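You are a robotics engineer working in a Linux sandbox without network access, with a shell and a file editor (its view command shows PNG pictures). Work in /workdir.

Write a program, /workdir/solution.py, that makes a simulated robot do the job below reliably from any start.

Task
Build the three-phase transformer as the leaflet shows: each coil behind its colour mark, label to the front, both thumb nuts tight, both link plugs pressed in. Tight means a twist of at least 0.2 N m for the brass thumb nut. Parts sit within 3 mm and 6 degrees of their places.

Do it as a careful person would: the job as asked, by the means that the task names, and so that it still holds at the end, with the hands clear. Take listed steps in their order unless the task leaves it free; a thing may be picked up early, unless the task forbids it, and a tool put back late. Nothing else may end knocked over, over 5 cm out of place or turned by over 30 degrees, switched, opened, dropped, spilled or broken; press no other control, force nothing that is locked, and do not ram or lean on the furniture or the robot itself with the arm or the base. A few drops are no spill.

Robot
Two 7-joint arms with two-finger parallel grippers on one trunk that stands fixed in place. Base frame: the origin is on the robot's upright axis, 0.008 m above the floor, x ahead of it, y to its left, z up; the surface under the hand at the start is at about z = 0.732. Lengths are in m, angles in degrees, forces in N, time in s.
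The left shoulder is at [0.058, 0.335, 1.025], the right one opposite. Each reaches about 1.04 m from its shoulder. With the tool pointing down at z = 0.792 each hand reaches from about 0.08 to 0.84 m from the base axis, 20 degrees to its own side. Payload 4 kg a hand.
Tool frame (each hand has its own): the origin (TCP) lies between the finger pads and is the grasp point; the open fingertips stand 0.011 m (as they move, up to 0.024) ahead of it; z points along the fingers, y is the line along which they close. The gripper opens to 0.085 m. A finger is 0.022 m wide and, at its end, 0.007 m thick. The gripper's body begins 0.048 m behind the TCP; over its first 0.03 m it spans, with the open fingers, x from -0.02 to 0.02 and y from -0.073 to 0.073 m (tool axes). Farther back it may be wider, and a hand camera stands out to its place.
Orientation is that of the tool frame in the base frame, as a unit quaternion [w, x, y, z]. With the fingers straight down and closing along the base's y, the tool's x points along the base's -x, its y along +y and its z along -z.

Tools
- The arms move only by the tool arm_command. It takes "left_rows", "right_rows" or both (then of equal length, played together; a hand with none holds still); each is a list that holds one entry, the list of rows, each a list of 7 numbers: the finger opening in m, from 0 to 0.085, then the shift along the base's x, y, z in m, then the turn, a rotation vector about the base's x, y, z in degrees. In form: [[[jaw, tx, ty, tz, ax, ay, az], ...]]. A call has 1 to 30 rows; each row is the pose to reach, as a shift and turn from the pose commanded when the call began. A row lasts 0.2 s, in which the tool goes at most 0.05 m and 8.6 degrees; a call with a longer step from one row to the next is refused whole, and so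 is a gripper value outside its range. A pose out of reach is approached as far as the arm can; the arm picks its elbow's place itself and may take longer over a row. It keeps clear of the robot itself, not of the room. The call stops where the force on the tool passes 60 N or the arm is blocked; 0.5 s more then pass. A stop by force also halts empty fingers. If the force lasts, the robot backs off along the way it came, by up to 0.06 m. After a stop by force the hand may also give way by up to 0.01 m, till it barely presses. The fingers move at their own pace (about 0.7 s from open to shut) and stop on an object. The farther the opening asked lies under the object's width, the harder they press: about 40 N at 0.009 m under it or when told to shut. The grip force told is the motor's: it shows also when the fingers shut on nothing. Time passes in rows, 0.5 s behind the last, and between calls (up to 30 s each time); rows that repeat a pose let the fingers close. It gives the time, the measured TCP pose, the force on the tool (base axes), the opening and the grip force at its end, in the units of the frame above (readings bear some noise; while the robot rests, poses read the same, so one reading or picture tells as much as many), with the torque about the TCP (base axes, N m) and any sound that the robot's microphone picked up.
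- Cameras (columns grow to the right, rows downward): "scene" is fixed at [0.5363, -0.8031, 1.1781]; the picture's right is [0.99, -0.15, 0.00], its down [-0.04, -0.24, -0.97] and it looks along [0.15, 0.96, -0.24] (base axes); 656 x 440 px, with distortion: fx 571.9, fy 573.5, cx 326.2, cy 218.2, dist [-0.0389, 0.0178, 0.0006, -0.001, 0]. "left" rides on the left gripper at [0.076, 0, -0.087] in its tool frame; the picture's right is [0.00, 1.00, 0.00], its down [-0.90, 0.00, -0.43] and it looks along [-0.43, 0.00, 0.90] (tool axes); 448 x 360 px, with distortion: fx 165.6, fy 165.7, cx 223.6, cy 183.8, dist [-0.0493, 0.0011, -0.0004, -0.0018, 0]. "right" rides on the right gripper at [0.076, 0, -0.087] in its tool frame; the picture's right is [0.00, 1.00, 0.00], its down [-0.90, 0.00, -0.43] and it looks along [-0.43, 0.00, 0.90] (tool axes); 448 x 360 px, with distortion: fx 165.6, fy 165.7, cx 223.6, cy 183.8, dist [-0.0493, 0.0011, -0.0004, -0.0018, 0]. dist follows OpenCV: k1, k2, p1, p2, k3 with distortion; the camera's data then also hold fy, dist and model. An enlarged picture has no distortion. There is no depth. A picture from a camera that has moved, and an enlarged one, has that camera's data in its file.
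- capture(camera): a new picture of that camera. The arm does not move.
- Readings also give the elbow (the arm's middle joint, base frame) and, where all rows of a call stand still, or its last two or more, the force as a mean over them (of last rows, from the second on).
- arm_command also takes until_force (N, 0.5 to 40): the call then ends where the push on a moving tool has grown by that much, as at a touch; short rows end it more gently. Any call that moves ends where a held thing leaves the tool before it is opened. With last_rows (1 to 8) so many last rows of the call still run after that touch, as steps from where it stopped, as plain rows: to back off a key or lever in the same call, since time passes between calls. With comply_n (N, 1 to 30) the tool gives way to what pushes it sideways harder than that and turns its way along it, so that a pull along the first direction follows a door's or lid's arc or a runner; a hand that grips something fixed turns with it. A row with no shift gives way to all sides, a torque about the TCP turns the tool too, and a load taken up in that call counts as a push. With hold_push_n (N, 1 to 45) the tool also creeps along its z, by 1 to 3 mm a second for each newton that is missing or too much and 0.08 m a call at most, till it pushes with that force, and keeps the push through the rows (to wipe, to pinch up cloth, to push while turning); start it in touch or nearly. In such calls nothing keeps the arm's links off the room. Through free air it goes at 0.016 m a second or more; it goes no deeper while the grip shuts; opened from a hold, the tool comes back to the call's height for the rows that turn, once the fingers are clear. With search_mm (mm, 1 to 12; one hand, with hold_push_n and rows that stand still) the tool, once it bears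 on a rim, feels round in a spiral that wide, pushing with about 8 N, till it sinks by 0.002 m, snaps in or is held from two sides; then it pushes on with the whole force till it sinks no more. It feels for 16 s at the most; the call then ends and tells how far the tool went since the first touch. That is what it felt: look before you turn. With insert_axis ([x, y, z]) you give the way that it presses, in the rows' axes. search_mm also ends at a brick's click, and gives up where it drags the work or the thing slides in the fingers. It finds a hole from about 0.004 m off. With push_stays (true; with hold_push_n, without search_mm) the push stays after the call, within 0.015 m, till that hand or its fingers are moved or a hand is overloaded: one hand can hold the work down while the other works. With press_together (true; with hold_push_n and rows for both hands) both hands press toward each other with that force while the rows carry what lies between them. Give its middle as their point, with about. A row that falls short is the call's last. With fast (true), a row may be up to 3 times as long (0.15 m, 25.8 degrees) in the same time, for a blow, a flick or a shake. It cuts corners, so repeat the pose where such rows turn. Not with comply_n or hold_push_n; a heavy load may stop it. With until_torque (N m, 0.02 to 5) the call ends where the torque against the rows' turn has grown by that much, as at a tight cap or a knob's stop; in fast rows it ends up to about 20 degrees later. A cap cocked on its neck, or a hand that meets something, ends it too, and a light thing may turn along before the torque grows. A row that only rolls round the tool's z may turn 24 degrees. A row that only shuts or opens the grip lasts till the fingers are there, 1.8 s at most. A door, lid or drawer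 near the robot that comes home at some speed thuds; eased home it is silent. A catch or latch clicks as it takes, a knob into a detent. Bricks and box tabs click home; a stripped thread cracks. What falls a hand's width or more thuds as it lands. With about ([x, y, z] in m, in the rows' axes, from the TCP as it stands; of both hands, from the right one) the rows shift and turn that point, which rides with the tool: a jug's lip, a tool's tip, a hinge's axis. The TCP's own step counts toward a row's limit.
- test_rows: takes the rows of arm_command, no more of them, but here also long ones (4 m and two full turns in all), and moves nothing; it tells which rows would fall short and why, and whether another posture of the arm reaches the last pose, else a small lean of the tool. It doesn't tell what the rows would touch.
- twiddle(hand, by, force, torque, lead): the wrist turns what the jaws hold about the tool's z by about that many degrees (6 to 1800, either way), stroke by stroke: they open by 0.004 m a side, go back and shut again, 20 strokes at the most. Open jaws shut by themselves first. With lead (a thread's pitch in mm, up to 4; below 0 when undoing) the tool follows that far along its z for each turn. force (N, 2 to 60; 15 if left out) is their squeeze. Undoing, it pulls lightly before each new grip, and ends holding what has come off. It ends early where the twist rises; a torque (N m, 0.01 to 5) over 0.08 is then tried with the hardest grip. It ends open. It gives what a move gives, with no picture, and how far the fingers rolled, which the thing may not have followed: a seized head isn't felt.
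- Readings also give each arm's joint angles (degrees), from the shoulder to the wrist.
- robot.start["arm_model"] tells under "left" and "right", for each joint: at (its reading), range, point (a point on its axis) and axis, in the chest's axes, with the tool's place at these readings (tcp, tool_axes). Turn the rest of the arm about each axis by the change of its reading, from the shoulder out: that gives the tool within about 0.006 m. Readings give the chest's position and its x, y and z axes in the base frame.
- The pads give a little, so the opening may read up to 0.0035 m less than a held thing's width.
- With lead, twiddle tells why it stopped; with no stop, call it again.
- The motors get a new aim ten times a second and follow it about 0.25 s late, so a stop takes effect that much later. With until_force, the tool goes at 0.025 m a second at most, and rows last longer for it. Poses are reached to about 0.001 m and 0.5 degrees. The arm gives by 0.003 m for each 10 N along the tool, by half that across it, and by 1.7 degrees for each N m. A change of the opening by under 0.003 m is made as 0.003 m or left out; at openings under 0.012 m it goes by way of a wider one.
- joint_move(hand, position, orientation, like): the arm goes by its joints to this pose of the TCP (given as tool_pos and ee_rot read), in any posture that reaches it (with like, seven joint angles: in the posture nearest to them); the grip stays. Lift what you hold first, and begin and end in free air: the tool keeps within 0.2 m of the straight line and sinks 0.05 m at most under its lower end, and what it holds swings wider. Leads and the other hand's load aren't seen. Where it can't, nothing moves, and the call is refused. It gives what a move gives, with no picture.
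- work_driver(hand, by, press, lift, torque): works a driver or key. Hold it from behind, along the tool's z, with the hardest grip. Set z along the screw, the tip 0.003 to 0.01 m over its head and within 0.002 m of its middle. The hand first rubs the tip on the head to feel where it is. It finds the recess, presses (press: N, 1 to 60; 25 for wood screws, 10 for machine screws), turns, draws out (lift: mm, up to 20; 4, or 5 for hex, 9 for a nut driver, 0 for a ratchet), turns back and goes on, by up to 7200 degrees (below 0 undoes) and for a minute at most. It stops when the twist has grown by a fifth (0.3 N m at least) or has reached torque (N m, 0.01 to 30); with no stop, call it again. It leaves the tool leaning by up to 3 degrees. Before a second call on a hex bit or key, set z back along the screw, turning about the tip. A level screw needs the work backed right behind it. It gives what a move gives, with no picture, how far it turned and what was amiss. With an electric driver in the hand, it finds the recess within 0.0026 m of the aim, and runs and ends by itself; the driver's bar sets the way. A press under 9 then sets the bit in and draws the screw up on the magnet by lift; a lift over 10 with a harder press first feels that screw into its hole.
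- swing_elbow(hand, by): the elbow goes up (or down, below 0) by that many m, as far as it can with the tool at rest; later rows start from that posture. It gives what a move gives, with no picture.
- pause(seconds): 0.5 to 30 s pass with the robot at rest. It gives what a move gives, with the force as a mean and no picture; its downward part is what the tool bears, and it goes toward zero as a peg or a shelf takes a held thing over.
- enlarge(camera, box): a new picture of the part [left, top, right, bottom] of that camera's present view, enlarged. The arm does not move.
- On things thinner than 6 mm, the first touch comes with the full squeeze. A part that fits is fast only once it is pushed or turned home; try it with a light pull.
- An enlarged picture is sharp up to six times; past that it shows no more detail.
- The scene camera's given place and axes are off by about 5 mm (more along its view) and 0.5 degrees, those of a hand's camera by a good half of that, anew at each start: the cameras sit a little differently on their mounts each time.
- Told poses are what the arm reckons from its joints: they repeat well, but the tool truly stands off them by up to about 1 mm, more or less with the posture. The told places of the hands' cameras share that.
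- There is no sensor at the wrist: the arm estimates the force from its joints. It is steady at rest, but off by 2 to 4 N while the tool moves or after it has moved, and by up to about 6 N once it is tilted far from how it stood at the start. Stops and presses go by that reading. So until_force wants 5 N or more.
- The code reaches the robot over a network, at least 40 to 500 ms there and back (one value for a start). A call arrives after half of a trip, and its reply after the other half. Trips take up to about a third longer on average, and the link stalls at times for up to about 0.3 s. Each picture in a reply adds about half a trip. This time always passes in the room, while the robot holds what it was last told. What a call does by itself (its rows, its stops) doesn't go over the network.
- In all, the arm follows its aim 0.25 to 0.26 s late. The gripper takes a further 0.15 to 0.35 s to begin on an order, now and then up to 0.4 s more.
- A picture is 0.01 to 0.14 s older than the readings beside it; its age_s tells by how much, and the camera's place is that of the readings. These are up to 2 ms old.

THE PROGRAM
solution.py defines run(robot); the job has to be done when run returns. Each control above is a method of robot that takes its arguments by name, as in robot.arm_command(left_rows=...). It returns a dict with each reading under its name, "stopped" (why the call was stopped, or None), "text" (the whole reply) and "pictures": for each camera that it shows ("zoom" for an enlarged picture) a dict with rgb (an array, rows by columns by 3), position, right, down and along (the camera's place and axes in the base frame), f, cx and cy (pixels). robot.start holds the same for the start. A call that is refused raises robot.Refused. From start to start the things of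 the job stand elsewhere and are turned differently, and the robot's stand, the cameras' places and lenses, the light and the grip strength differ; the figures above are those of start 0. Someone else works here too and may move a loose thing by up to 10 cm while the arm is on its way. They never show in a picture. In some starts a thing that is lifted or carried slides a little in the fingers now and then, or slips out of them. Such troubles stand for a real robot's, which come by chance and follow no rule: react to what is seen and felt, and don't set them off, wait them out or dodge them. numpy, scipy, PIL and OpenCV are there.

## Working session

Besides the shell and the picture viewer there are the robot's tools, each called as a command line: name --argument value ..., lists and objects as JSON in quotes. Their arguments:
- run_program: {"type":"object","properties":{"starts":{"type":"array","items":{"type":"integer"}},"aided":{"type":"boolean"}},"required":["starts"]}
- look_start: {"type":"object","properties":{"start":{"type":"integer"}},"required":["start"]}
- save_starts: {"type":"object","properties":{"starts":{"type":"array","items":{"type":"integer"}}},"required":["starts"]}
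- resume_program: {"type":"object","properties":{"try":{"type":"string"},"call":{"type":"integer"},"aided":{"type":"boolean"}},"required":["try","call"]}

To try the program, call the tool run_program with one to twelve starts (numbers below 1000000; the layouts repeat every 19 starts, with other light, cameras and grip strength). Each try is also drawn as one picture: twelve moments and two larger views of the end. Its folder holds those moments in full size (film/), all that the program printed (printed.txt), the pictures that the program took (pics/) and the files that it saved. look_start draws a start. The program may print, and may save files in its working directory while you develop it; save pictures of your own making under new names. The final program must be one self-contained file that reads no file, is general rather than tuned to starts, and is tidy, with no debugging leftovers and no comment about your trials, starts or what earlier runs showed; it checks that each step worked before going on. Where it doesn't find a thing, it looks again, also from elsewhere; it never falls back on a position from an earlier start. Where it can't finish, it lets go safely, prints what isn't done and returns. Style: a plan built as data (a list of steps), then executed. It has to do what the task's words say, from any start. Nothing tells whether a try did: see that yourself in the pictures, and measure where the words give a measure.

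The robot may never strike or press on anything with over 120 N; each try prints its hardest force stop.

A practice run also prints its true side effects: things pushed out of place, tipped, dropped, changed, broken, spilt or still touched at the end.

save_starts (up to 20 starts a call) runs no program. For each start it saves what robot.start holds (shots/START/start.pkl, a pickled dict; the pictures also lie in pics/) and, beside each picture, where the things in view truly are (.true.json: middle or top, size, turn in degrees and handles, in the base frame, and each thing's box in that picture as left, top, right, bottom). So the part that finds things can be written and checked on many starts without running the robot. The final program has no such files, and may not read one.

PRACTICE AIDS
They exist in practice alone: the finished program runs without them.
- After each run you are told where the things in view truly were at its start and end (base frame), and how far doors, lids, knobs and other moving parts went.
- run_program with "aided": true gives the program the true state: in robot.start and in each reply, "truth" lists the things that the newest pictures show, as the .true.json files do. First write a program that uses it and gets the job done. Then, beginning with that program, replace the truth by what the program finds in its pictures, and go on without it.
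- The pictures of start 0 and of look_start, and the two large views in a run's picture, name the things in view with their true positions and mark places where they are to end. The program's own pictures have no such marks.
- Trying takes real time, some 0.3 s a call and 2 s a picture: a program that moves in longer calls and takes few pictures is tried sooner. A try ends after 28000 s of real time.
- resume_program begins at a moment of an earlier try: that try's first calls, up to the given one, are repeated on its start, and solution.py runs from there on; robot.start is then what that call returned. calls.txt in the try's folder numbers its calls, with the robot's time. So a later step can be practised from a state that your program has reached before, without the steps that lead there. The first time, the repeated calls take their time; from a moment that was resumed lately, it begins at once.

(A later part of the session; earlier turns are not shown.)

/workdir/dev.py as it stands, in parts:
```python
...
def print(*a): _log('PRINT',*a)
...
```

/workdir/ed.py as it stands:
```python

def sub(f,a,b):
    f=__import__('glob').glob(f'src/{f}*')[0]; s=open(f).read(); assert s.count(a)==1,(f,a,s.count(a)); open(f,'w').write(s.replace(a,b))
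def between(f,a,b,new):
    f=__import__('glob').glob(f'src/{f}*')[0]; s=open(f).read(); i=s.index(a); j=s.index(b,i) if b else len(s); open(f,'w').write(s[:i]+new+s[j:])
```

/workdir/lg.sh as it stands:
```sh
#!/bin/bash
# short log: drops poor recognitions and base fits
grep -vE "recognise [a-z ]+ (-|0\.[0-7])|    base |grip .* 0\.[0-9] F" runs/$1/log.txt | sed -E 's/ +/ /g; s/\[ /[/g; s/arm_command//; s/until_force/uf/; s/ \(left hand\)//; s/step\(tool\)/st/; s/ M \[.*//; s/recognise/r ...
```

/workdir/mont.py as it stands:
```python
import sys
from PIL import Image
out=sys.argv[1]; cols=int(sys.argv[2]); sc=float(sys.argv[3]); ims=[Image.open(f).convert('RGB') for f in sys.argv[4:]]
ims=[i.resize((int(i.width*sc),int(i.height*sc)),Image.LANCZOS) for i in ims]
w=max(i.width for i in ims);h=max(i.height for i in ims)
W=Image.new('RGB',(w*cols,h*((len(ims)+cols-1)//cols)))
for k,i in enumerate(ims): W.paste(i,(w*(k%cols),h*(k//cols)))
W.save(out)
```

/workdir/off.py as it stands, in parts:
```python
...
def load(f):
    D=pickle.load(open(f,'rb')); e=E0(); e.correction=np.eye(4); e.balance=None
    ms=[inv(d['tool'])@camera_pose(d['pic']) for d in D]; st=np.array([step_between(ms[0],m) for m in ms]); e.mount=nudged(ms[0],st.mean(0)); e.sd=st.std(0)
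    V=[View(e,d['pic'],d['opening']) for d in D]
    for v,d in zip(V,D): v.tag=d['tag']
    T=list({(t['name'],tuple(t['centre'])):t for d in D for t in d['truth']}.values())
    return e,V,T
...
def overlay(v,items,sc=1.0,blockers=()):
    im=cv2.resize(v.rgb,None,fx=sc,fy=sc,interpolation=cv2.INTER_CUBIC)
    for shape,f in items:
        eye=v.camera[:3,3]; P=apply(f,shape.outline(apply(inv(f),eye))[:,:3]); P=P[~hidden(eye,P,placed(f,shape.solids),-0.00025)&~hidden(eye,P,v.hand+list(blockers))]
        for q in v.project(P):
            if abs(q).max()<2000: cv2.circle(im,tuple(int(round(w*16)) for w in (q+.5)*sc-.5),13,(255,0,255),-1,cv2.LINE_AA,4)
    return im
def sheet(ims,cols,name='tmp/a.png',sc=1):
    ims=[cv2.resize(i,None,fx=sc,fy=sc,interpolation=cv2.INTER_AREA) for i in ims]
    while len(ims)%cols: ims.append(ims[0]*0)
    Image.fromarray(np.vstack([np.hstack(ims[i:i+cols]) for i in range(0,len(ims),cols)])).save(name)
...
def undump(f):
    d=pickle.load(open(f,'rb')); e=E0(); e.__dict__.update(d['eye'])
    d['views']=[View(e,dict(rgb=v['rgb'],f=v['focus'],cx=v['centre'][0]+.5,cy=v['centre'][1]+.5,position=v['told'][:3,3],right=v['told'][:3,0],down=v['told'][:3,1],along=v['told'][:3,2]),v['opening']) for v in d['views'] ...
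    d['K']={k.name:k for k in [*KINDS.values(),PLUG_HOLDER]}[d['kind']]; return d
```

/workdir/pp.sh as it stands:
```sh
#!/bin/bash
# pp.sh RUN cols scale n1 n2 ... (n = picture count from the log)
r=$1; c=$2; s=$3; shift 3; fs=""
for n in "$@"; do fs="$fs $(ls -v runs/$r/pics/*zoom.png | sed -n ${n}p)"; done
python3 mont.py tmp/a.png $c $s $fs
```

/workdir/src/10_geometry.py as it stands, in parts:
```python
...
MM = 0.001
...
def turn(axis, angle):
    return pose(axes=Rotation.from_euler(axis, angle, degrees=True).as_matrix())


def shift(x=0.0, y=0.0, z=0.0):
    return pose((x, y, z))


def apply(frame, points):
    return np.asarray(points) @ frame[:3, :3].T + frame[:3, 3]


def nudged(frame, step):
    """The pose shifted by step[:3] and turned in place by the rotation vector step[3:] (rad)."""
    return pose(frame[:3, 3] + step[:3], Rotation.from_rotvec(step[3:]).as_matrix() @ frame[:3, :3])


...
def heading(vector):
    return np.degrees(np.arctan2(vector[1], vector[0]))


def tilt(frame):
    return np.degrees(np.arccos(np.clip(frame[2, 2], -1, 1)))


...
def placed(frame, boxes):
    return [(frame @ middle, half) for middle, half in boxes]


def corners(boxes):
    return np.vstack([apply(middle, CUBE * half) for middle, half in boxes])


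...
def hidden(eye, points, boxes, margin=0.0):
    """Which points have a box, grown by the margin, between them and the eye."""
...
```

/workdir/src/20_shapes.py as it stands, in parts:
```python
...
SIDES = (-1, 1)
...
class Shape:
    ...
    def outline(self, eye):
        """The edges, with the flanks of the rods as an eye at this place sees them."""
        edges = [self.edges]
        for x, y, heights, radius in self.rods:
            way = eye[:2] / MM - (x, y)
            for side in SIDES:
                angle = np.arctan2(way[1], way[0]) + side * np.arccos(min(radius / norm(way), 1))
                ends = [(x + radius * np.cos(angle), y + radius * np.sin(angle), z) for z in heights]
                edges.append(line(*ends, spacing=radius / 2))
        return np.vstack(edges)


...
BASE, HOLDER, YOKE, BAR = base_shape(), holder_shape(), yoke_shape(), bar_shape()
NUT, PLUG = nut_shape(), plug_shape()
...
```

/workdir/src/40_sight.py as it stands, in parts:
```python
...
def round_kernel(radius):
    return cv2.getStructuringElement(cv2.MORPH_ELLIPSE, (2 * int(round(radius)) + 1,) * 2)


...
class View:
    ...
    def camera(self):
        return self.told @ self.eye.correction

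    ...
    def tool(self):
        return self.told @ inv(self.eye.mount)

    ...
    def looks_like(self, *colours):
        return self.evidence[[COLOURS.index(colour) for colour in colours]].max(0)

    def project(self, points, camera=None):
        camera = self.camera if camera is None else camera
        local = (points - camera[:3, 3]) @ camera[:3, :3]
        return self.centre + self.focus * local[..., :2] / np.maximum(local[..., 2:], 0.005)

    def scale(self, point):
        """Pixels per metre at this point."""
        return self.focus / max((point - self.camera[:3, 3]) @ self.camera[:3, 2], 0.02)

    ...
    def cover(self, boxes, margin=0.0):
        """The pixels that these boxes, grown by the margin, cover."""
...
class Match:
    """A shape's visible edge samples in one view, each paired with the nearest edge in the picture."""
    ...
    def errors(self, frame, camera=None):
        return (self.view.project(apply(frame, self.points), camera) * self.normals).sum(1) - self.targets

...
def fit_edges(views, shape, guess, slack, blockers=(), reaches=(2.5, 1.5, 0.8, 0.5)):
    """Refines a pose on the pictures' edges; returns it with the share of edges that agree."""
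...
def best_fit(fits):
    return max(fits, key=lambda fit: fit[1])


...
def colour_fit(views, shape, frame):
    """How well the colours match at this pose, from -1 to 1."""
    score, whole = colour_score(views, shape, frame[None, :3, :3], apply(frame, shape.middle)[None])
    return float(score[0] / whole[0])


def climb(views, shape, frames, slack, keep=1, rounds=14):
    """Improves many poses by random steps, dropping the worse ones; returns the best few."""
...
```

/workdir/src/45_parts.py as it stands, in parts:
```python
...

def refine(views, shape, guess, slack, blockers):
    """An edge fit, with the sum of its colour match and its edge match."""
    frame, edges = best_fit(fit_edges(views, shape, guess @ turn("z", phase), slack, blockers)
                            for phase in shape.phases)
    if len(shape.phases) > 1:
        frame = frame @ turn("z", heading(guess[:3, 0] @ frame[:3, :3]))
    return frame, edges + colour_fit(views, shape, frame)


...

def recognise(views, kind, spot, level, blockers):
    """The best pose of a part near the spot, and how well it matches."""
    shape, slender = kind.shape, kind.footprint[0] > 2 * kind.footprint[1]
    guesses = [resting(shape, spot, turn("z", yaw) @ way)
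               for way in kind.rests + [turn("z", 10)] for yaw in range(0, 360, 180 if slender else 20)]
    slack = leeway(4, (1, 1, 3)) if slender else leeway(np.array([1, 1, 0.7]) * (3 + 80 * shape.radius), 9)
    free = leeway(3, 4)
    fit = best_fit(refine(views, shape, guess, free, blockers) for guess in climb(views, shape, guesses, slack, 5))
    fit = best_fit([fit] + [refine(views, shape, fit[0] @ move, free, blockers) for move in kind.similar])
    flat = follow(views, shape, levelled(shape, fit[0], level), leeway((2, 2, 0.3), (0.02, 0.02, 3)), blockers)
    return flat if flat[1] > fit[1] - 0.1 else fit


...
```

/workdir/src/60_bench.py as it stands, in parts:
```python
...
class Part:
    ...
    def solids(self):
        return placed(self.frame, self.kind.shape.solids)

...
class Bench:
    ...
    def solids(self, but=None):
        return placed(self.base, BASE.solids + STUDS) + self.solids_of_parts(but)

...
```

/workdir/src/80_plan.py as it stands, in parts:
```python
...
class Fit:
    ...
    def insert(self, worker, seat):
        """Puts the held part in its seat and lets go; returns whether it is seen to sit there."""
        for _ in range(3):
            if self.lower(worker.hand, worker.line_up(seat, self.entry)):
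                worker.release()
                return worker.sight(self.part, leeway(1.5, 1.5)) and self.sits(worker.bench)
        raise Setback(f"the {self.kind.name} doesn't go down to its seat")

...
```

```bash
cd /workdir && ./lg.sh 015_start5 | grep -v "rec plug [01]" | tail -n +6| head -70; echo; ./lg.sh 015_start15 | grep -v "rec plug [01]" | tail -n +6; echo;  ./lg.sh 015_start0 | grep -v "rec plug [01]" | tail -n +6; ./pp.sh 015_start11 4 0.75 13 14 25 26 39 45 46 47 49 50 51 56
```

```text
[29 p14 t54] rec plug holder 1.26 col 0.66 at [554.7 -13.5 753.1] yaw -2 tilt 3
[29 p14 t54] ===== press the left plug in
[33 p16 t61] leg left via [376.5 175.8 752.9] tilt 90 tips [0. -3.3 28.5] w 0.031 | pick lean 9 roll -5 tipped 0 | put lean 8 roll -62 6.4s
[35 p17 t76] fol plug 1.84 col 0.93 st [0.2 0.4 -0.9 -0.1 0.1 -0.5] err [0.5 -0.3 0.1] dyaw 0 tilt 102/102
[38 p17 t84] grip 19.0 -> 30.8 41.7 F [0.6 -2.2 1.1]
[42 p19 t91] fol plug 1.66 col 0.82 st [0.1 0. 0.2 0.4 0.1 0.1] err [0.3 -0. 0.7] dyaw -0 tilt 90/90
[44 p19 t97]  {'uf': 6} | stop: row 12: TOUCH | [376.1 150.9 773.9] F [0.3, -0.1, 1.4]
[50 p21 t107] leg left last tips [0. -4. 20.] w 0.031 | pick lean 53 roll 120 tipped 0 | put lean 38 roll -166 4.8s
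[53 p22 t121] fol plug 1.66 col 0.93 st [-0.1 -0.3 -0.2 0.3 0.1 -0.2] err [-0.1 -0.4 0.1] dyaw 180 tilt 90/90
[56 p22 t129] grip 19.0 -> 30.8 42.0 F [-0.7 1.8 1.6]
[62 p24 t143] fol plug 1.40 col 0.80 st [2.5 -0.1 -2.4 -0.5 0.5 -0.5] err [-3.8 0.1 1.2] dyaw -179 tilt 1/0
[66 p27 t146] fol plug 1.41 col 0.76 st [0.6 -0. -0.6 -0.4 0.7 -0.3] err [-5. 0.1 0.2] dyaw -179 tilt 1/1
[69 p28 t152]  {'uf': 40} | stop: row 9: TOUCH | [526.3 200.4 813.2] F [0.3, 0.0, 1.4]
[69 p28 t152] lower gap 9.5
[73 p30 t157] fol plug 1.49 col 0.91 st [-9.6 -0.1 13.1 -0.7 10.2 -0.7] err [13. -0.7 -5.3] dyaw -178 tilt 10/9
[74 p31 t157] PRINT Could not press the left plug in: the link plug has slid too far in the fingers
[80 p33 t173] fol plug 1.63 col 0.96 st [1. 0.2 -1.3 0.1 2.3 -0.2] err [-1. 2.3 -12. ] dyaw 180 tilt 92/88
[82 p33 t180]  {'uf': 6} | stop: row 16: TOUCH | [376.6 141.4 774.7] F [0.1, -0.6, 0.5]
[89 p35 t192] leg left last tips [-0. 4. 20.] w 0.031 | pick lean 53 roll 119 tipped 0 | put lean 38 roll -166 4.3s
[92 p36 t207] fol plug 1.70 col 0.94 st [0.4 -0.1 -0.4 0.1 0. -0.2] err [0.3 0.1 0.3] dyaw 0 tilt 90/90
[95 p36 t214] grip 19.0 -> 30.8 41.6 F [-0.9 0.5 2.1]
[101 p38 t228] fol plug 1.48 col 0.79 st [1.7 -0. -1.8 0.2 5.8 0.2] err [-2.6 -0.1 -1. ] dyaw -1 tilt 6/0
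[105 p41 t232] fol plug 1.53 col 0.83 st [-1.4 0.1 1.5 0. 0.2 -0.1] err [-0.7 0.1 -1.3] dyaw -0 tilt 0/6
[109 p44 t235] fol plug 1.57 col 0.84 st [-0. 0. -0. -0.2 -0.5 0. ] err [-0.5 -0. -1.1] dyaw -0 tilt 1/6
[112 p45 t240]  {'uf': 40} | stop: row 9: TOUCH | [517. 200.6 810.5] F [0.3, 0.7, -0.7]
[112 p45 t240] lower gap 8.0
[116 p47 t246] fol plug 1.55 col 0.83 st [0.1 -0.1 -1.7 0.2 1.6 -0.3] err [-0.7 0.1 -0.1] dyaw 0 tilt 2/2
[120 p50 t249] fol plug 1.38 col 0.77 st [-1.1 -0.8 10.1 0.1 4. 0.6] err [7.1 -0.6 -3.9] dyaw -1 tilt 4/1
[121 p51 t249] PRINT Could not press the left plug in: the link plug has slid too far in the fingers
[127 p53 t265] fol plug 1.25 col 0.78 st [1.6 0.5 -2.2 -0.3 2.1 -0.6] err [-0.6 3.6 -5.1] dyaw 0 tilt 92/84
[129 p53 t271]  {'uf': 6} | stop: row 13: TOUCH | [374.8 137.2 775.4] F [0.3, 1.0, 0.4]
[136 p55 t284] leg left via [376.5 175.8 752.9] tilt 90 tips [0. -4. 23.] w 0.031 | pick lean 0 roll -63 tipped 0 | put lean 0 roll -62 5.4s
[138 p56 t296] fol plug 1.75 col 0.91 st [0.4 -0. -0.3 0.1 0.1 -0.1] err [-0.4 -0.4 0.5] dyaw 0 tilt 90/90
[141 p56 t303] grip 19.0 -> 30.8 41.3 F [1.5 -0.5 1. ]
[145 p58 t308] fol plug 1.76 col 0.81 st [0.2 0.1 1.2 0.2 0.5 0. ] err [-0.3 -0.2 -0.2] dyaw -0 tilt 89/90
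[147 p58 t313]  {'uf': 6} | stop: row 12: TOUCH | [375.8 152.4 774.1] F [0.7, -0.9, 0.4]
[153 p60 t323] leg left last tips [0. -4. 20.] w 0.031 | pick lean 53 roll 120 tipped 0 | put lean 38 roll -166 4.5s
[156 p61 t337] fol plug 1.72 col 0.94 st [-0. -0.1 -0.5 0. 0.2 -0.1] err [0.2 -0.1 0.2] dyaw 180 tilt 90/90
[159 p61 t345] grip 19.0 -> 30.8 41.8 F [0. 2.7 1.9]
[162 p61 t356]  {} | stop: row 16: the held thing left the tool | [494.1 189.2 835.7] F [0.6, 0.2, -0.3]
[162 p61 t356] PRINT Could not press the left plug in: a move ended early (stopped in row 16: the held thing left the tool; the commanded pose is now the measured one)
[181 p69 t390] survey
[190 p73 t409] leg left via [385.3 177.1 752.9] tilt 90 tips [0. -4. 23.] w 0.031 | pick lean 0 roll -76 tipped 0 | put lean 0 roll 88 4.6s
[192 p74 t421] fol plug 1.80 col 0.95 st [0.3 0.1 -0.5 -0.1 -0. 0.3] err [0.3 0.1 0.4] dyaw 1 tilt 90/90
[195 p74 t428] grip 19.0 -> 30.8 42.0 F [0.6 0.4 0.7]
[200 p76 t437] fol plug 1.70 col 0.82 st [0.1 0.1 0.2 0.1 0.4 -0.1] err [0.6 0.4 -0.5] dyaw 0 tilt 90/90
[202 p76 t443]  {'uf': 6} | stop: row 13: TOUCH | [372.8 158. 773.1] F [0.4, 1.0, 1.2]
[208 p78 t453] leg left last tips [0. -4. 20.] w 0.031 | pick lean 53 roll 90 tipped 0 | put lean 38 roll -166 5.4s
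[211 p79 t468] fol plug 1.72 col 0.93 st [-0.1 0. -0.6 0.1 0.1 -0.2] err [-0.5 -0.1 0.2] dyaw 180 tilt 90/90
[214 p79 t475] grip 19.0 -> 30.8 41.4 F [0.4 0.9 2.1]
[219 p81 t488] fol plug 1.54 col 0.81 st [0.2 0.1 -0. 0.1 0.1 0. ] err [-0.4 -0.2 0.3] dyaw 180 tilt 0/0
[223 p84 t491] fol plug 1.59 col 0.84 st [0. -0. -0. 0. 0. 0.1] err [0.3 0.2 -0. ] dyaw 180 tilt 0/0
[226 p85 t497]  {'uf': 40} | stop: row 10: TOUCH | {'heard': 'snap'} [519.4 199.7 803.2] F [-3.5, 2.0, 2.9]
[226 p85 t497] lower gap -1.3
[229 p86 t500] fol plug 1.84 col 0.94 st [0.5 -0.1 -1.2 0.2 2.7 0.1] err [-0.8 0.1 0.3] dyaw 180 tilt 0/0
[229 p86 t500] sits True [0.1 -0.4 0.4 -0.4 -0. -0. ]
[229 p86 t500] ===== press the right plug in
[242 p92 t526] leg left last tips [-0. -0. 13.] w 0.031 | pick lean 0 roll 34 tipped 0 | put lean 0 roll -160 1.1s
[244 p93 t532] fol plug 1.80 col 0.90 st [-0.2 0.4 -1.8 0. 0.1 -0.3] err [-0.1 0.5 0. ] dyaw 180 tilt 0/0
[247 p93 t539] grip 19.0 -> 30.8 42.0 F [1.1 -0.4 -0.7]
[252 p95 t549] fol plug 1.70 col 0.74 st [0.7 0.1 -0.5 0.1 -0.4 0. ] err [-0.5 -0.2 0.5] dyaw 180 tilt 0/0
[256 p98 t552] fol plug 1.66 col 0.73 st [0.2 0. -0.1 0. 0.4 0.2] err [-0.1 0.6 0.2] dyaw 180 tilt 1/1
[259 p99 t558]  {'uf': 40} | stop: row 10: TOUCH | {'heard': 'snap'} [536.3 145. 801.7] F [-2.1, 0.0, 3.3]
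[259 p99 t558] lower gap -0.0
[262 p100 t562] fol plug 1.83 col 0.90 st [-0.2 -0.2 -0.1 -0.2 0.2 -0.1] err [-0.4 -0.1 0.3] dyaw 180 tilt 0/0
[262 p100 t562] sits True [0.3 0.1 0.4 -0.2 0. 0. ]
[262 p100 t562] ===== take the hands clear
[265 p100 t570] PRINT The transformer is built.

[29 p14 t50] rec plug holder 0.98 col 0.58 at [590. 62.3 747.9] yaw -176 tilt 0
[29 p14 t50] ===== press the left plug in
[33 p16 t56] leg left last tips [-0. 2.8 25.8] w 0.031 | pick lean 45 roll 147 tipped 0 | put lean 45 roll -172 6.4s
[36 p17 t74] fol plug 1.75 col 0.96 st [0.1 -0.3 -0.5 0.2 0.1 -0.2] err [-0.7 0.8 0.8] dyaw 0 tilt 90/90
[39 p17 t81] grip 19.0 -> 30.8 47.2 F [-1.1 -2.6 2. ]
[45 p19 t96] fol plug 1.53 col 0.76 st [0.2 -0. -0.7 0.3 0.2 0.1] err [-0.8 -0.1 0.1] dyaw 0 tilt 0/0
[49 p22 t99] fol plug 1.56 col 0.78 st [0.1 -0. -0.1 -0. 0.1 -0.1] err [-1.1 0.1 0.1] dyaw 0 tilt 0/0
[52 p23 t105]  {'uf': 40} | stop: row 10: TOUCH | {'heard': 'snap'} [544.5 274.2 796.3] F [0.6, 0.6, 0.8]
[52 p23 t105] lower gap -3.2
[55 p24 t108] fol plug 1.76 col 0.93 st [-0.5 -0.1 -3.2 1. 4.5 0.8] err [-1.4 0.4 0.1] dyaw -1 tilt 2/2
[55 p24 t108] sits True [0.5 -0.6 0.7 -0.7 2.9 179. ]
[55 p24 t108] ===== press the right plug in
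[80 p36 t155] survey
[116 p54 t221] PRINT Could not press the right plug in: no loose link plug is in sight
[143 p66 t270] survey
[147 p68 t279] leg left last tips [-0. -2.8 14. ] w 0.031 | pick lean 15 roll -153 tipped 0 | put lean 15 roll -166 0.9s
[150 p69 t289] fol plug 1.83 col 0.90 st [0.8 -0. 0.4 -0. -0.1 0.1] err [0.2 0. 1. ] dyaw -0 tilt 0/0
[153 p69 t296] grip 19.0 -> 30.8 47.0 F [1.9 0.3 2.5]
[157 p71 t302] fol plug 1.72 col 0.81 st [0.6 0. 0. 0.4 0.1 -0.1] err [-0.3 0.9 0.7] dyaw 0 tilt 1/1
[161 p74 t305] fol plug 1.69 col 0.80 st [-0.2 -0. 0. -0.1 -0.5 0. ] err [-0.6 0.4 0.8] dyaw 0 tilt 1/1
[164 p75 t310]  {'uf': 40} | stop: row 9: TOUCH | {'heard': 'snap'} [554.8 220.3 793.8] F [0.2, -0.8, 2.1]
[164 p75 t310] lower gap -0.8
[167 p76 t313] fol plug 1.78 col 0.90 st [-0.3 -0.1 -0.8 0.1 0.8 0. ] err [-0.5 0.4 1.3] dyaw -0 tilt 0/0
[167 p76 t313] sits True [0.3 0.4 0.8 -0.1 -0.1 0. ]
[167 p76 t313] ===== take the hands clear
[170 p76 t320] PRINT The transformer is built.

[33 p16 t55] rec plug holder 1.01 col 0.60 at [926.6 622.9 742.6] yaw -78 tilt 0
[33 p16 t55] rec plug holder 1.07 col 0.69 at [945.2 556. 742.7] yaw 102 tilt 0
[33 p16 t55] ===== press the left plug in
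[42 p20 t72] leg left last tips [-0. 1. 19.1] w 0.031 | pick lean 15 roll -155 tipped 0 | put lean 15 roll -173 5.3s
[45 p21 t92] fol plug 1.73 col 0.89 st [-0.5 -0. -0.5 0.1 -0. 0.1] err [0.6 0. 0.3] dyaw 0 tilt 0/0
[48 p21 t98] grip 19.0 -> 30.8 39.9 F [-1.2 0.4 0.7]
[52 p23 t105] fol plug 1.70 col 0.79 st [-0.1 0.1 -0.6 -0.2 -0.5 0. ] err [-0.4 -0.3 0.6] dyaw 0 tilt 1/0
[56 p26 t108] fol plug 1.71 col 0.78 st [-0.3 -0. 0.3 0.1 -0.3 0.1] err [-0.4 -0.2 0.1] dyaw -0 tilt 1/0
[59 p27 t112]  {'uf': 40} | stop: None | {'heard': 'snap'} [646.6 382.7 792.7] F [-12.2, 0.8, 35.9]
[59 p27 t112] lower gap -0.8
[62 p28 t116] fol plug 1.82 col 0.91 st [0.5 0.1 -1.3 0.2 1.7 -0.1] err [0.2 -0.2 0.7] dyaw -0 tilt 1/1
[62 p28 t116] sits True [0.2 -0.3 0.6 -0.7 -0. -0.1]
[62 p28 t116] ===== press the right plug in
[67 p30 t125] leg left via [497.4 271.7 739.1] tilt 90 tips [0. -2. 28.] w 0.031 | pick lean 0 roll 36 tipped 0 | put lean 0 roll -66 4.4s
[69 p31 t134] fol plug 1.67 col 0.91 st [0. -0. -0. 0.1 0.1 0.1] err [-0.3 0.2 0.4] dyaw 180 tilt 90/90
[72 p31 t141] grip 19.0 -> 31.3 39.8 F [-1.8 0.2 0. ]
[76 p33 t148] fol plug 1.73 col 0.84 st [-1.2 0.2 -0.4 0.6 1.6 -0.5] err [-0.3 -0.3 0.2] dyaw 180 tilt 89/89
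[78 p33 t153]  {'uf': 6} | stop: row 12: TOUCH | [503.6 242.2 764.2] F [-1.0, -0.1, 1.5]
[84 p35 t162] leg left last tips [-0. 4. 20.] w 0.031 | pick lean 53 roll 115 tipped 0 | put lean 38 roll -167 3.8s
[87 p36 t174] fol plug 1.67 col 0.94 st [0.3 -0.1 -0. 0.2 0.2 -0.1] err [-0.3 0.4 0.4] dyaw 0 tilt 90/90
[90 p36 t181] grip 19.0 -> 30.8 39.7 F [-1.1 0.6 0.3]
[96 p38 t194] fol plug 1.38 col 0.72 st [2.6 -0.4 -3. -0.2 5.6 -0.1] err [-4.4 -1.6 0.3] dyaw 0 tilt 6/1
[100 p41 t197] fol plug 1.43 col 0.81 st [-2.2 0.5 2.4 0.3 -0.9 0.5] err [-0.2 -0.2 -0.4] dyaw -1 tilt 1/6
[104 p44 t198] fol plug 1.41 col 0.82 st [0.1 0. -0.5 -0.2 -2.2 0.1] err [-1.6 -0.5 0.2] dyaw -1 tilt 2/5
[108 p47 t200] fol plug 1.47 col 0.81 st [-1.5 0.1 1. -0. -3.2 -0.4] err [0. 0. 0.9] dyaw -0 tilt 3/3
[112 p50 t202] fol plug 1.46 col 0.81 st [0.2 -0.1 -0. -0.1 0.4 -0.1] err [0.2 -0.4 0.2] dyaw -1 tilt 0/0
[115 p51 t207]  {'uf': 40} | stop: None | {'heard': 'snap'} [644.3 326.8 789.1] F [-17.1, 1.6, 36.2]
[115 p51 t207] lower gap -1.0
[118 p52 t211] fol plug 1.81 col 0.92 st [0.9 -0. -0.9 0.2 2.4 -0.1] err [0.2 -0.3 0.3] dyaw 0 tilt 0/0
[118 p52 t211] sits True [0.5 -0.5 0.2 0.2 -0.2 -180. ]
[118 p52 t211] ===== take the hands clear
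[121 p52 t219] PRINT The transformer is built.
```

View /workdir/tmp/a.png

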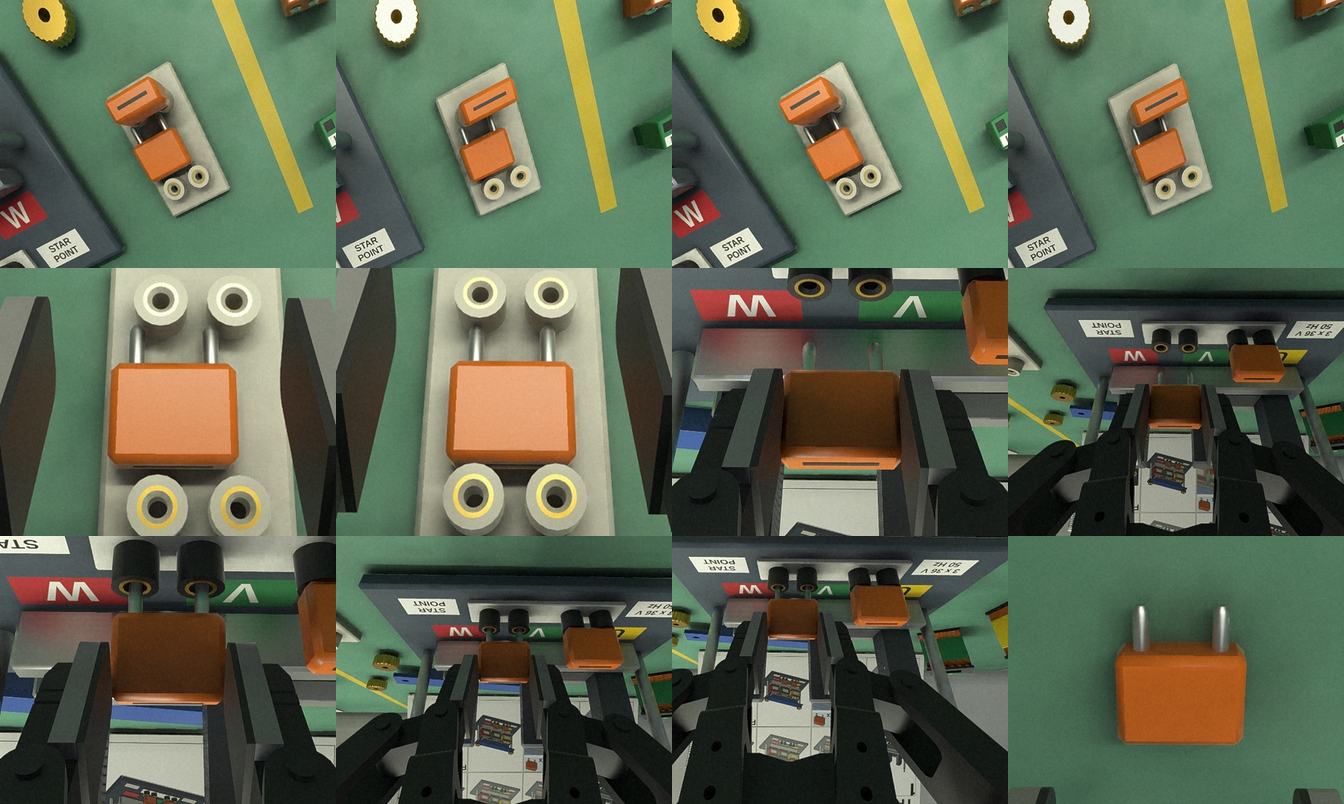

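```bash
cd /workdir && ./lg.sh 015_start15 | grep  "rec plug" | head -24 | cut -c1-110; cat > t6.py <<'EOF'
from off import *
ims=[]
for r,c in (('11',29),('5',29),('15',29),('0',29)):
    f=sorted(glob.glob(f'runs/015_start{r}/rec_{c:04d}*'),key=lambda f:-undump(f)['result'][1])[0]; d=undump(f)
    ims+=[overlay(d['views'][0],[(HOLDER,d['result'][0])],2.0)[130:590,210:690]]
for r,c in (('5',62),('5',66),('5',101),('0',96),('5',73)):
    d=undump(glob.glob(f'runs/015_start{r}/fol_{c:04d}*')[0])
    ims+=[overlay(d['views'][0],[(PLUG,d['result'][0])],2.0)[130:590,210:690]]
sheet(ims,3,sc=1)
EOF
python3 t6.py
```

```text
[29 p14 t50] rec plug holder 0.98 col 0.58 at [590. 62.3 747.9] yaw -176 tilt 0
[33 p16 t56] rec plug 1.66 col 0.93 err [-0.5 1.1 0.4] dyaw 180 tilt 90/90
[33 p16 t56] rec plug 1.67 col 0.93 err [-0.5 1.1 0.4] dyaw -0 tilt 90/90
[33 p16 t56] rec plug 1.66 col 0.93 err [-0.5 1.1 0.4] dyaw 180 tilt 90/90
[60 p26 t119] rec plug 1.22 col 0.62 err [0.9 -8.8 3.2] dyaw 52 tilt 90/0
[60 p26 t119] rec plug 1.19 col 0.62 err [0.8 9.1 3.4] dyaw -94 tilt 90/0
[88 p40 t169] rec plug 0.94 col 0.42 err [9.3 -245.2 -6.6] dyaw -169 tilt 97/0
[92 p42 t176] rec plug 0.96 col 0.41 err [11.2 -245.6 -6.2] dyaw 176 tilt 92/0
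[92 p42 t176] rec plug 0.96 col 0.42 err [11.1 -245.7 -6.7] dyaw 176 tilt 92/0
[96 p44 t184] rec plug 0.95 col 0.44 err [345.1 24.8 -42.4] dyaw -88 tilt 88/2
[100 p46 t191] rec plug 0.82 col 0.35 err [345.6 20.9 -40.8] dyaw 79 tilt 85/2
[108 p50 t208] rec plug 0.90 col 0.04 err [0.1 2.6 3.1] dyaw -144 tilt 92/2
[108 p50 t208] rec plug 0.89 col 0.01 err [0.2 -0.8 3.9] dyaw 172 tilt 97/2
[116 p54 t221] rec plug 0.84 col 0.02 err [0.4 2.2 4.2] dyaw -98 tilt 90/2
[116 p54 t221] rec plug 0.84 col 0.02 err [0.4 2.2 4.1] dyaw 82 tilt 90/2
[122 p56 t234] rec plug 0.87 col 0.32 err [21. -246.6 -2.9] dyaw 30 tilt 78/0
[122 p56 t234] rec plug 0.92 col 0.39 err [9.5 -245.4 -7.1] dyaw -169 tilt 97/0
[147 p68 t279] rec plug 1.64 col 0.77 err [0.9 0.1 1.6] dyaw -0 tilt 0/0
[147 p68 t279] rec plug 1.64 col 0.77 err [0.9 0.1 1.6] dyaw 180 tilt 0/0
```

View /workdir/tmp/a.png

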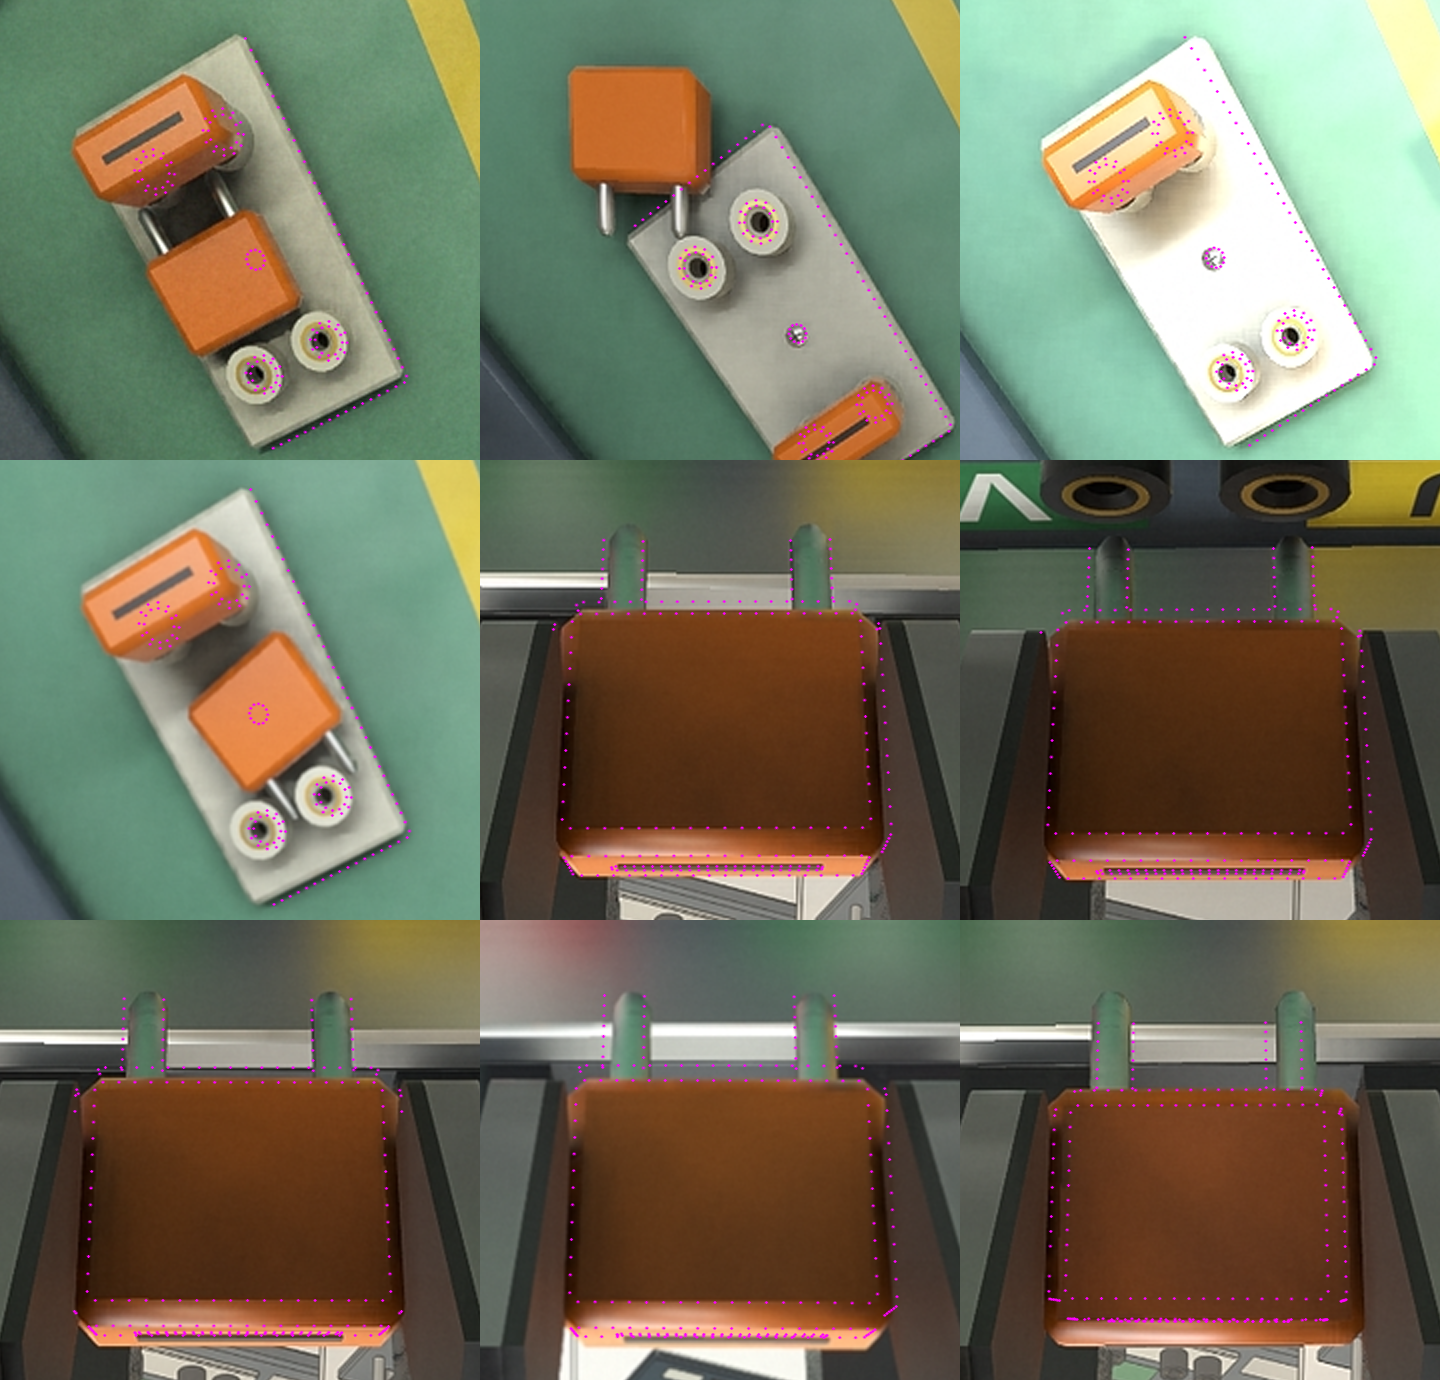

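```bash
cd /workdir && cat > bf.py <<'EOF'
# benchmark of follow on dumps: bf.py kindword [runglob]
import os; os.environ['OMP_NUM_THREADS']=os.environ['OPENBLAS_NUM_THREADS']='1'
from off import *
import sys,multiprocessing as mp
cv2.setNumThreads(1)
def err(d,F):
    k=d['K']; m=apply(F,k.shape.middle); ts=[t for nm,l in d['truth'].items() if nm.endswith(k.name) for t in l]
    if not ts: return np.zeros(3)+99,0
    t=min(ts,key=lambda t:norm(m-t['centre'])); return (m-t['centre'])*1e3,tilt(F)-t['tilt']
def one(f):
    d=undump(f)
    if sys.argv[1] not in d['kind']: return
    t0=time.time(); F,q=follow(d['views'],d['K'].shape,d['guess'],d['slack'],d['blockers'])
    return f,d['kind'],len(d['views']),err(d,d['result'][0]),d['result'][1],err(d,F),q,time.time()-t0
if __name__=='__main__':
    fs=sorted(glob.glob(f"runs/{sys.argv[2] if len(sys.argv)>2 else '*'}/fol_*.pkl"))
    R=[r for r in mp.Pool(2).map(one,fs,1) if r]
    np.set_printoptions(precision=1)
    for f,k,n,e0,q0,e,q,t in R:
        if max(norm(e0[0]),norm(e[0]))>2.2 or max(abs(e0[1]),abs(e[1]))>2.5: print(f[5:-4],k[:6],n,e0[0],f'{e0[1]:.0f} {q0:.2f} ->',e[0],f'{e[1]:.0f} {q:.2f}')
    for i in (3,5): print(len(R),'mean',np.mean([min(norm(r[i][0]),5) for r in R]).round(2),'tilt',np.mean([min(abs(r[i][1]),5) for r in R]).round(2),'q',np.percentile([r[i+1] for r in R],[0,5,50]).round(2).tolist(),'t',np.mean([r[-1] for r in R]).round(1))
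EOF
cat > /tmp/e.py <<'EOF'
import sys; sys.path.insert(0,'.')
from ed import *
between('45','def refine(','def recognise(','''def refine(views, shape, guess, slack, blockers, **options):
    """An edge fit, with the sum of its colour match and its edge match."""
    frame, edges = best_fit(fit_edges(views, shape, guess @ turn("z", phase), slack, blockers, **options)
                            for phase in shape.phases)
    if len(shape.phases) > 1:
        frame = frame @ turn("z", heading(guess[:3, 0] @ frame[:3, :3]))
    return frame, edges + colour_fit(views, shape, frame)


def polish(views, shape, fit, slack, blockers):
    """Tries a fit nearer, farther and turned, as neighbouring edges can hold it in a wrong place."""
    pivot = shift(*shape.middle)
    for step in 2 * np.random.default_rng(0).normal(size=(12 // len(shape.phases), 6)) @ slack.T:
        ray = apply(fit[0], shape.middle) - views[0].camera[:3, 3]
        step[:3] = ray * (ray @ step[:3]) / (ray @ ray)
        starts = [nudged(fit[0] @ pivot, side * step) @ inv(pivot) for side in SIDES]
        other = best_fit(refine(views, shape, start, slack, blockers, reaches=(1, 0.7, 0.5)) for start in starts)
        fit = other if other[1] > fit[1] + 0.02 else fit
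    return fit


def follow(views, shape, guess, slack, blockers):
    """The pose of a part that is at or near the guess, and how well it matches."""
    near = best_fit(refine(views, shape, guess, slack, blockers, reaches=reaches)
                    for reaches in ((2.5, 1.5, 0.8, 0.5), (1, 0.7, 0.5)))
    far = best_fit(refine(views, shape, other, slack, blockers)
                   for other in climb(views, shape, [guess] * 6, 2 * slack, 2))
    far = polish(views, shape, best_fit([near, far]), slack, blockers)
    return far if far[1] > near[1] + 0.06 else near


''')
sub('20','spacing=radius / 2))','spacing=radius ** 2 / 8))')
EOF
python3 /tmp/e.py; python3 bf.py plug
```

```text
015_start0/fol_0096_60 link p 2 [-4.4 -1.6  0.3] 5 1.38 -> [-1.3 -0.4 -0.4] 4 1.49
015_start0/fol_0100_62 link p 2 [-0.2 -0.2 -0.4] -5 1.43 -> [0.7 0.2 0.3] 1 1.51
015_start0/fol_0104_64 link p 2 [-1.6 -0.5  0.2] -3 1.41 -> [ 6.4  1.1 -1.9] 2 1.62
015_start11/fol_0113_69 link p 2 [-0.2  0.6 -0.4] 5 1.47 -> [-0.7  0.6  0.7] 1 1.68
015_start11/fol_0123_74 link p 2 [ 0.1  0.9 -0.7] 5 1.84 -> [ 0.1  0.8 -0.9] 5 1.85
015_start5/fol_0062_38 link p 2 [-3.8  0.1  1.2] 1 1.40 -> [-0.1  0.3  0.6] 0 1.55
015_start5/fol_0066_40 link p 2 [-5.   0.1  0.2] -0 1.41 -> [-0.2  0.1 -0.5] 0 1.61
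015_start5/fol_0073_44 link p 2 [13.  -0.7 -5.3] 1 1.49 -> [-0.2  0.6 -2.8] 2 1.43
015_start5/fol_0080_47 link p 2 [ -1.    2.3 -12. ] 4 1.63 -> [ -0.9   2.3 -11.8] 5 1.61
015_start5/fol_0101_57 link p 2 [-2.6 -0.1 -1. ] 6 1.48 -> [ 1.4 -0.3 -2.8] 12 1.59
015_start5/fol_0105_59 link p 2 [-0.7  0.1 -1.3] -6 1.53 -> [-0.7  0.1 -1.3] -6 1.50
015_start5/fol_0109_61 link p 2 [-0.5 -0.  -1.1] -5 1.57 -> [ 1.  -0.1 -1.2] -5 1.56
015_start5/fol_0120_67 link p 2 [ 7.1 -0.6 -3.9] 3 1.38 -> [ 6.8 -0.5 -3.8] 4 1.40
015_start5/fol_0127_70 link p 2 [-0.6  3.6 -5.1] 8 1.25 -> [-0.4  1.  -0.6] 5 1.76
65 mean 1.31 tilt 1.03 q [1.25, 1.4, 1.68] t 1.4
65 mean 1.17 tilt 0.88 q [1.4, 1.5, 1.7] t 1.4
```

```bash
cd /workdir && cat > t7.py <<'EOF'
import os; os.environ['OMP_NUM_THREADS']=os.environ['OPENBLAS_NUM_THREADS']='1'
from off import *
from bf import err
import multiprocessing as mp
def feats(views,shape,F,bl):
    o=np.zeros(8)
    for v in views:
        m=Match(v,shape,F,.5*MM,bl); e=m.errors(F); eye=v.camera[:3,3]
        E=shape.outline(apply(inv(F),eye)); P=apply(F,E[:,:3]); s=~hidden(eye,P,placed(F,shape.solids),-.25*MM)&~hidden(eye,P,v.hand+list(bl),.8*MM)
        def length(pts):
            q=np.round(v.project(apply(F,pts))/(v.scale(F[:3,3])*1.0*MM)); return len(np.unique(q,axis=0))
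        px=v.project(P[s]); al=v.project(apply(F,E[s,:3]+1e-4*E[s,3:]))-px; al/=norm(al,axis=1,keepdims=True); ac=np.c_[-al[:,1],al[:,0]]
        D=px[:,None]-px; near=(np.abs((D*ac[:,None]).sum(2))<2)&(np.abs((D*al[:,None]).sum(2))<v.scale(F[:3,3])*1.2*MM)
        same=near&(norm(np.cross(E[s,None,:3]-E[s,:3],E[s,None,3:]),axis=2)<.2*MM); w=same.sum(1)/near.sum(1)
        idx=norm(m.points[:,None]-E[s,:3],axis=2).argmin(1) if len(e) else np.zeros(0,int)
        c=v.cover(placed(F,shape.solids)); c=cv2.fillConvexPoly(np.uint8(c),cv2.convexHull(np.int32(np.round(v.project(corners(placed(F,shape.solids[:3])))))),1)
        sc=v.scale(F[:3,3])*MM; band=cv2.dilate(c,round_kernel(1.5*sc))>cv2.dilate(c,round_kernel(1.5))
        pin=m.points[:,2]<10.7*MM
        o+=[(np.abs(e)<1).sum()/m.expected,np.exp(-e**2/.5).sum()/m.expected,(w[idx]*(np.abs(e)<1)).sum()/w.sum(),(w[idx]*np.exp(-e**2/.5)).sum()/w.sum(),(v.looks_like('orange')[band]>0).mean(),np.exp(-e[pin]**2/.5).sum()/max((E[s,2]<10.7*MM).sum(),1),0,0]
    o/=len(views); o[6]=colour_fit(views,shape,F); return o
def one(f):
    d=undump(f)
    if 'plug' not in d['kind'] or len(d['views'])<2: return
    V,bl=d['views'],d['blockers']; F0=follow(V,PLUG,d['guess'],d['slack'],bl)[0]; out=[]; piv=shift(*PLUG.middle)
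    ray=apply(F0,PLUG.middle)-V[0].camera[:3,3]; ray/=norm(ray)
    for dd in range(-10,11,2):
        for a in range(-12,13,4):
            F=fit_edges(V,PLUG,nudged(F0@piv,np.r_[ray*dd*MM,V[0].tool[:3,1]*np.radians(a)])@inv(piv),d['slack'],bl,(1,.7,.5))[0]
            e=err(d,F); out.append(np.r_[norm(e[0]),abs(e[1]),feats(V,PLUG,F,bl)])
    return f,np.array(out)
if __name__=='__main__':
    pickle.dump([r for r in mp.Pool(2).map(one,sorted(glob.glob('runs/*/fol_*.pkl')),1) if r],open('tmp/feat.pkl','wb'))
EOF
python3 t7.py; cat > t8.py <<'EOF'
import pickle,numpy as np
R=pickle.load(open('tmp/feat.pkl','rb'))
for nm,w in dict(now=[1,0,0,0,0,0,1],edge=[1,0,0,0,0,0,0],soft=[0,1,0,0,0,0,0],ded=[0,0,1,0,0,0,0],dsoft=[0,0,0,1,0,0,0],bleed=[1,0,0,0,-1,0,1],bleed2=[1,0,0,0,-2,0,1],sb=[0,1,0,0,-1,0,1],sb0=[0,1,0,0,-1,0,0],dsb=[0,0,0,1,-1,0,1],dsb0=[0,0,0,1,-1,0,0],sp=[0,1,0,0,0,.5,1],spb=[0,1,0,0,-1,.5,1]).items():
    E=np.array([o[(o[:,2:9]@w).argmax(),:2] for f,o in R]); print(nm,np.minimum(E,5).mean(0).round(2),[(f[9:].replace('start','').replace('fol_0','')[:-7],e.round(1).tolist()) for (f,o),e in zip(R,E) if e[0]>2.2 or e[1]>3])
EOF
python3 t8.py
```

```text
now [1.45 1.73] [('0/096', [3.1, 10.6]), ('0/100', [7.7, 0.1]), ('0/104', [6.5, 3.6]), ('0/108', [5.2, 5.5]), ('0/112', [0.6, 5.4]), ('11/123', [1.3, 5.1]), ('15/045', [3.5, 10.7]), ('15/049', [1.8, 5.0]), ('5/062', [0.5, 6.6]), ('5/073', [2.9, 1.6]), ('5/101', [3.4, 11.8]), ('5/120', [3.8, 14.2]), ('5/127', [1.2, 4.7])]
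edge [1.14 1.41] [('0/096', [0.7, 4.0]), ('0/104', [6.9, 2.3]), ('0/108', [1.6, 4.5]), ('11/123', [1.3, 5.1]), ('5/073', [2.9, 1.9]), ('5/101', [2.8, 11.3]), ('5/120', [3.8, 14.2]), ('5/127', [1.2, 4.7]), ('5/223_', [0.7, 3.3])]
soft [1.14 1.08] [('0/100', [2.0, 11.3]), ('0/104', [7.2, 2.9]), ('5/073', [3.1, 4.6]), ('5/101', [3.2, 11.4]), ('5/105', [0.7, 9.9]), ('5/120', [8.0, 3.4])]
ded [1.08 1.06] [('0/096', [1.5, 8.1]), ('0/104', [3.6, 3.2]), ('5/073', [2.9, 1.7]), ('5/101', [2.2, 9.3]), ('5/120', [3.8, 14.2])]
dsoft [1.   0.74] [('0/100', [2.0, 11.3]), ('0/104', [3.6, 3.2]), ('5/073', [3.0, 1.6]), ('5/101', [3.2, 11.4])]
bleed [1.13 1.3 ] [('0/096', [0.7, 4.0]), ('0/104', [3.6, 3.2]), ('0/108', [1.6, 4.5]), ('11/123', [1.3, 5.1]), ('15/045', [1.0, 3.8]), ('5/073', [2.9, 1.9]), ('5/101', [7.7, 14.0]), ('5/120', [3.8, 14.2]), ('5/127', [1.2, 4.7])]
bleed2 [1.11 1.15] [('0/104', [3.6, 3.2]), ('11/123', [1.3, 5.1]), ('15/045', [1.0, 3.8]), ('5/073', [10.3, 3.3]), ('5/101', [7.7, 14.0]), ('5/120', [1.5, 10.1]), ('5/127', [1.2, 4.7])]
sb [1.08 1.3 ] [('0/100', [2.1, 11.1]), ('0/104', [3.9, 3.9]), ('11/123', [1.4, 5.1]), ('15/045', [1.3, 3.8]), ('15/049', [1.3, 4.1]), ('5/073', [3.1, 4.6]), ('5/101', [7.7, 14.0]), ('5/120', [1.5, 10.1])]
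sb0 [1.22 1.11] [('0/100', [2.0, 11.3]), ('0/104', [3.6, 3.2]), ('5/073', [10.3, 3.3]), ('5/101', [7.7, 14.0]), ('5/105', [0.7, 9.9]), ('5/120', [5.9, 8.5])]
dsb [1.05 1.08] [('0/100', [2.1, 11.1]), ('0/104', [3.6, 3.2]), ('11/123', [1.4, 5.1]), ('15/045', [1.4, 3.7]), ('5/101', [7.7, 14.0]), ('5/120', [1.5, 10.1])]
dsb0 [1.18 0.84] [('0/100', [2.0, 11.3]), ('0/104', [3.6, 3.2]), ('5/073', [10.3, 3.3]), ('5/101', [4.5, 2.6]), ('5/120', [5.9, 8.5])]
sp [1.36 1.56] [('0/100', [7.7, 0.1]), ('0/104', [6.5, 3.6]), ('0/112', [3.1, 9.9]), ('11/123', [1.4, 5.1]), ('15/045', [3.5, 10.7]), ('15/049', [1.3, 4.1]), ('5/073', [3.1, 4.6]), ('5/101', [3.8, 13.6]), ('5/105', [0.5, 10.2]), ('5/120', [3.8, 14.2]), ('5/127', [1.2, 4.7])]
spb [1.06 1.54] [('0/100', [2.1, 11.1]), ('0/104', [3.6, 3.2]), ('11/123', [1.4, 5.1]), ('15/045', [1.3, 3.8]), ('15/049', [1.3, 4.1]), ('5/073', [3.1, 4.6]), ('5/101', [3.2, 11.7]), ('5/105', [0.5, 10.2]), ('5/120', [1.5, 10.1]), ('5/127', [1.2, 4.7])]
```

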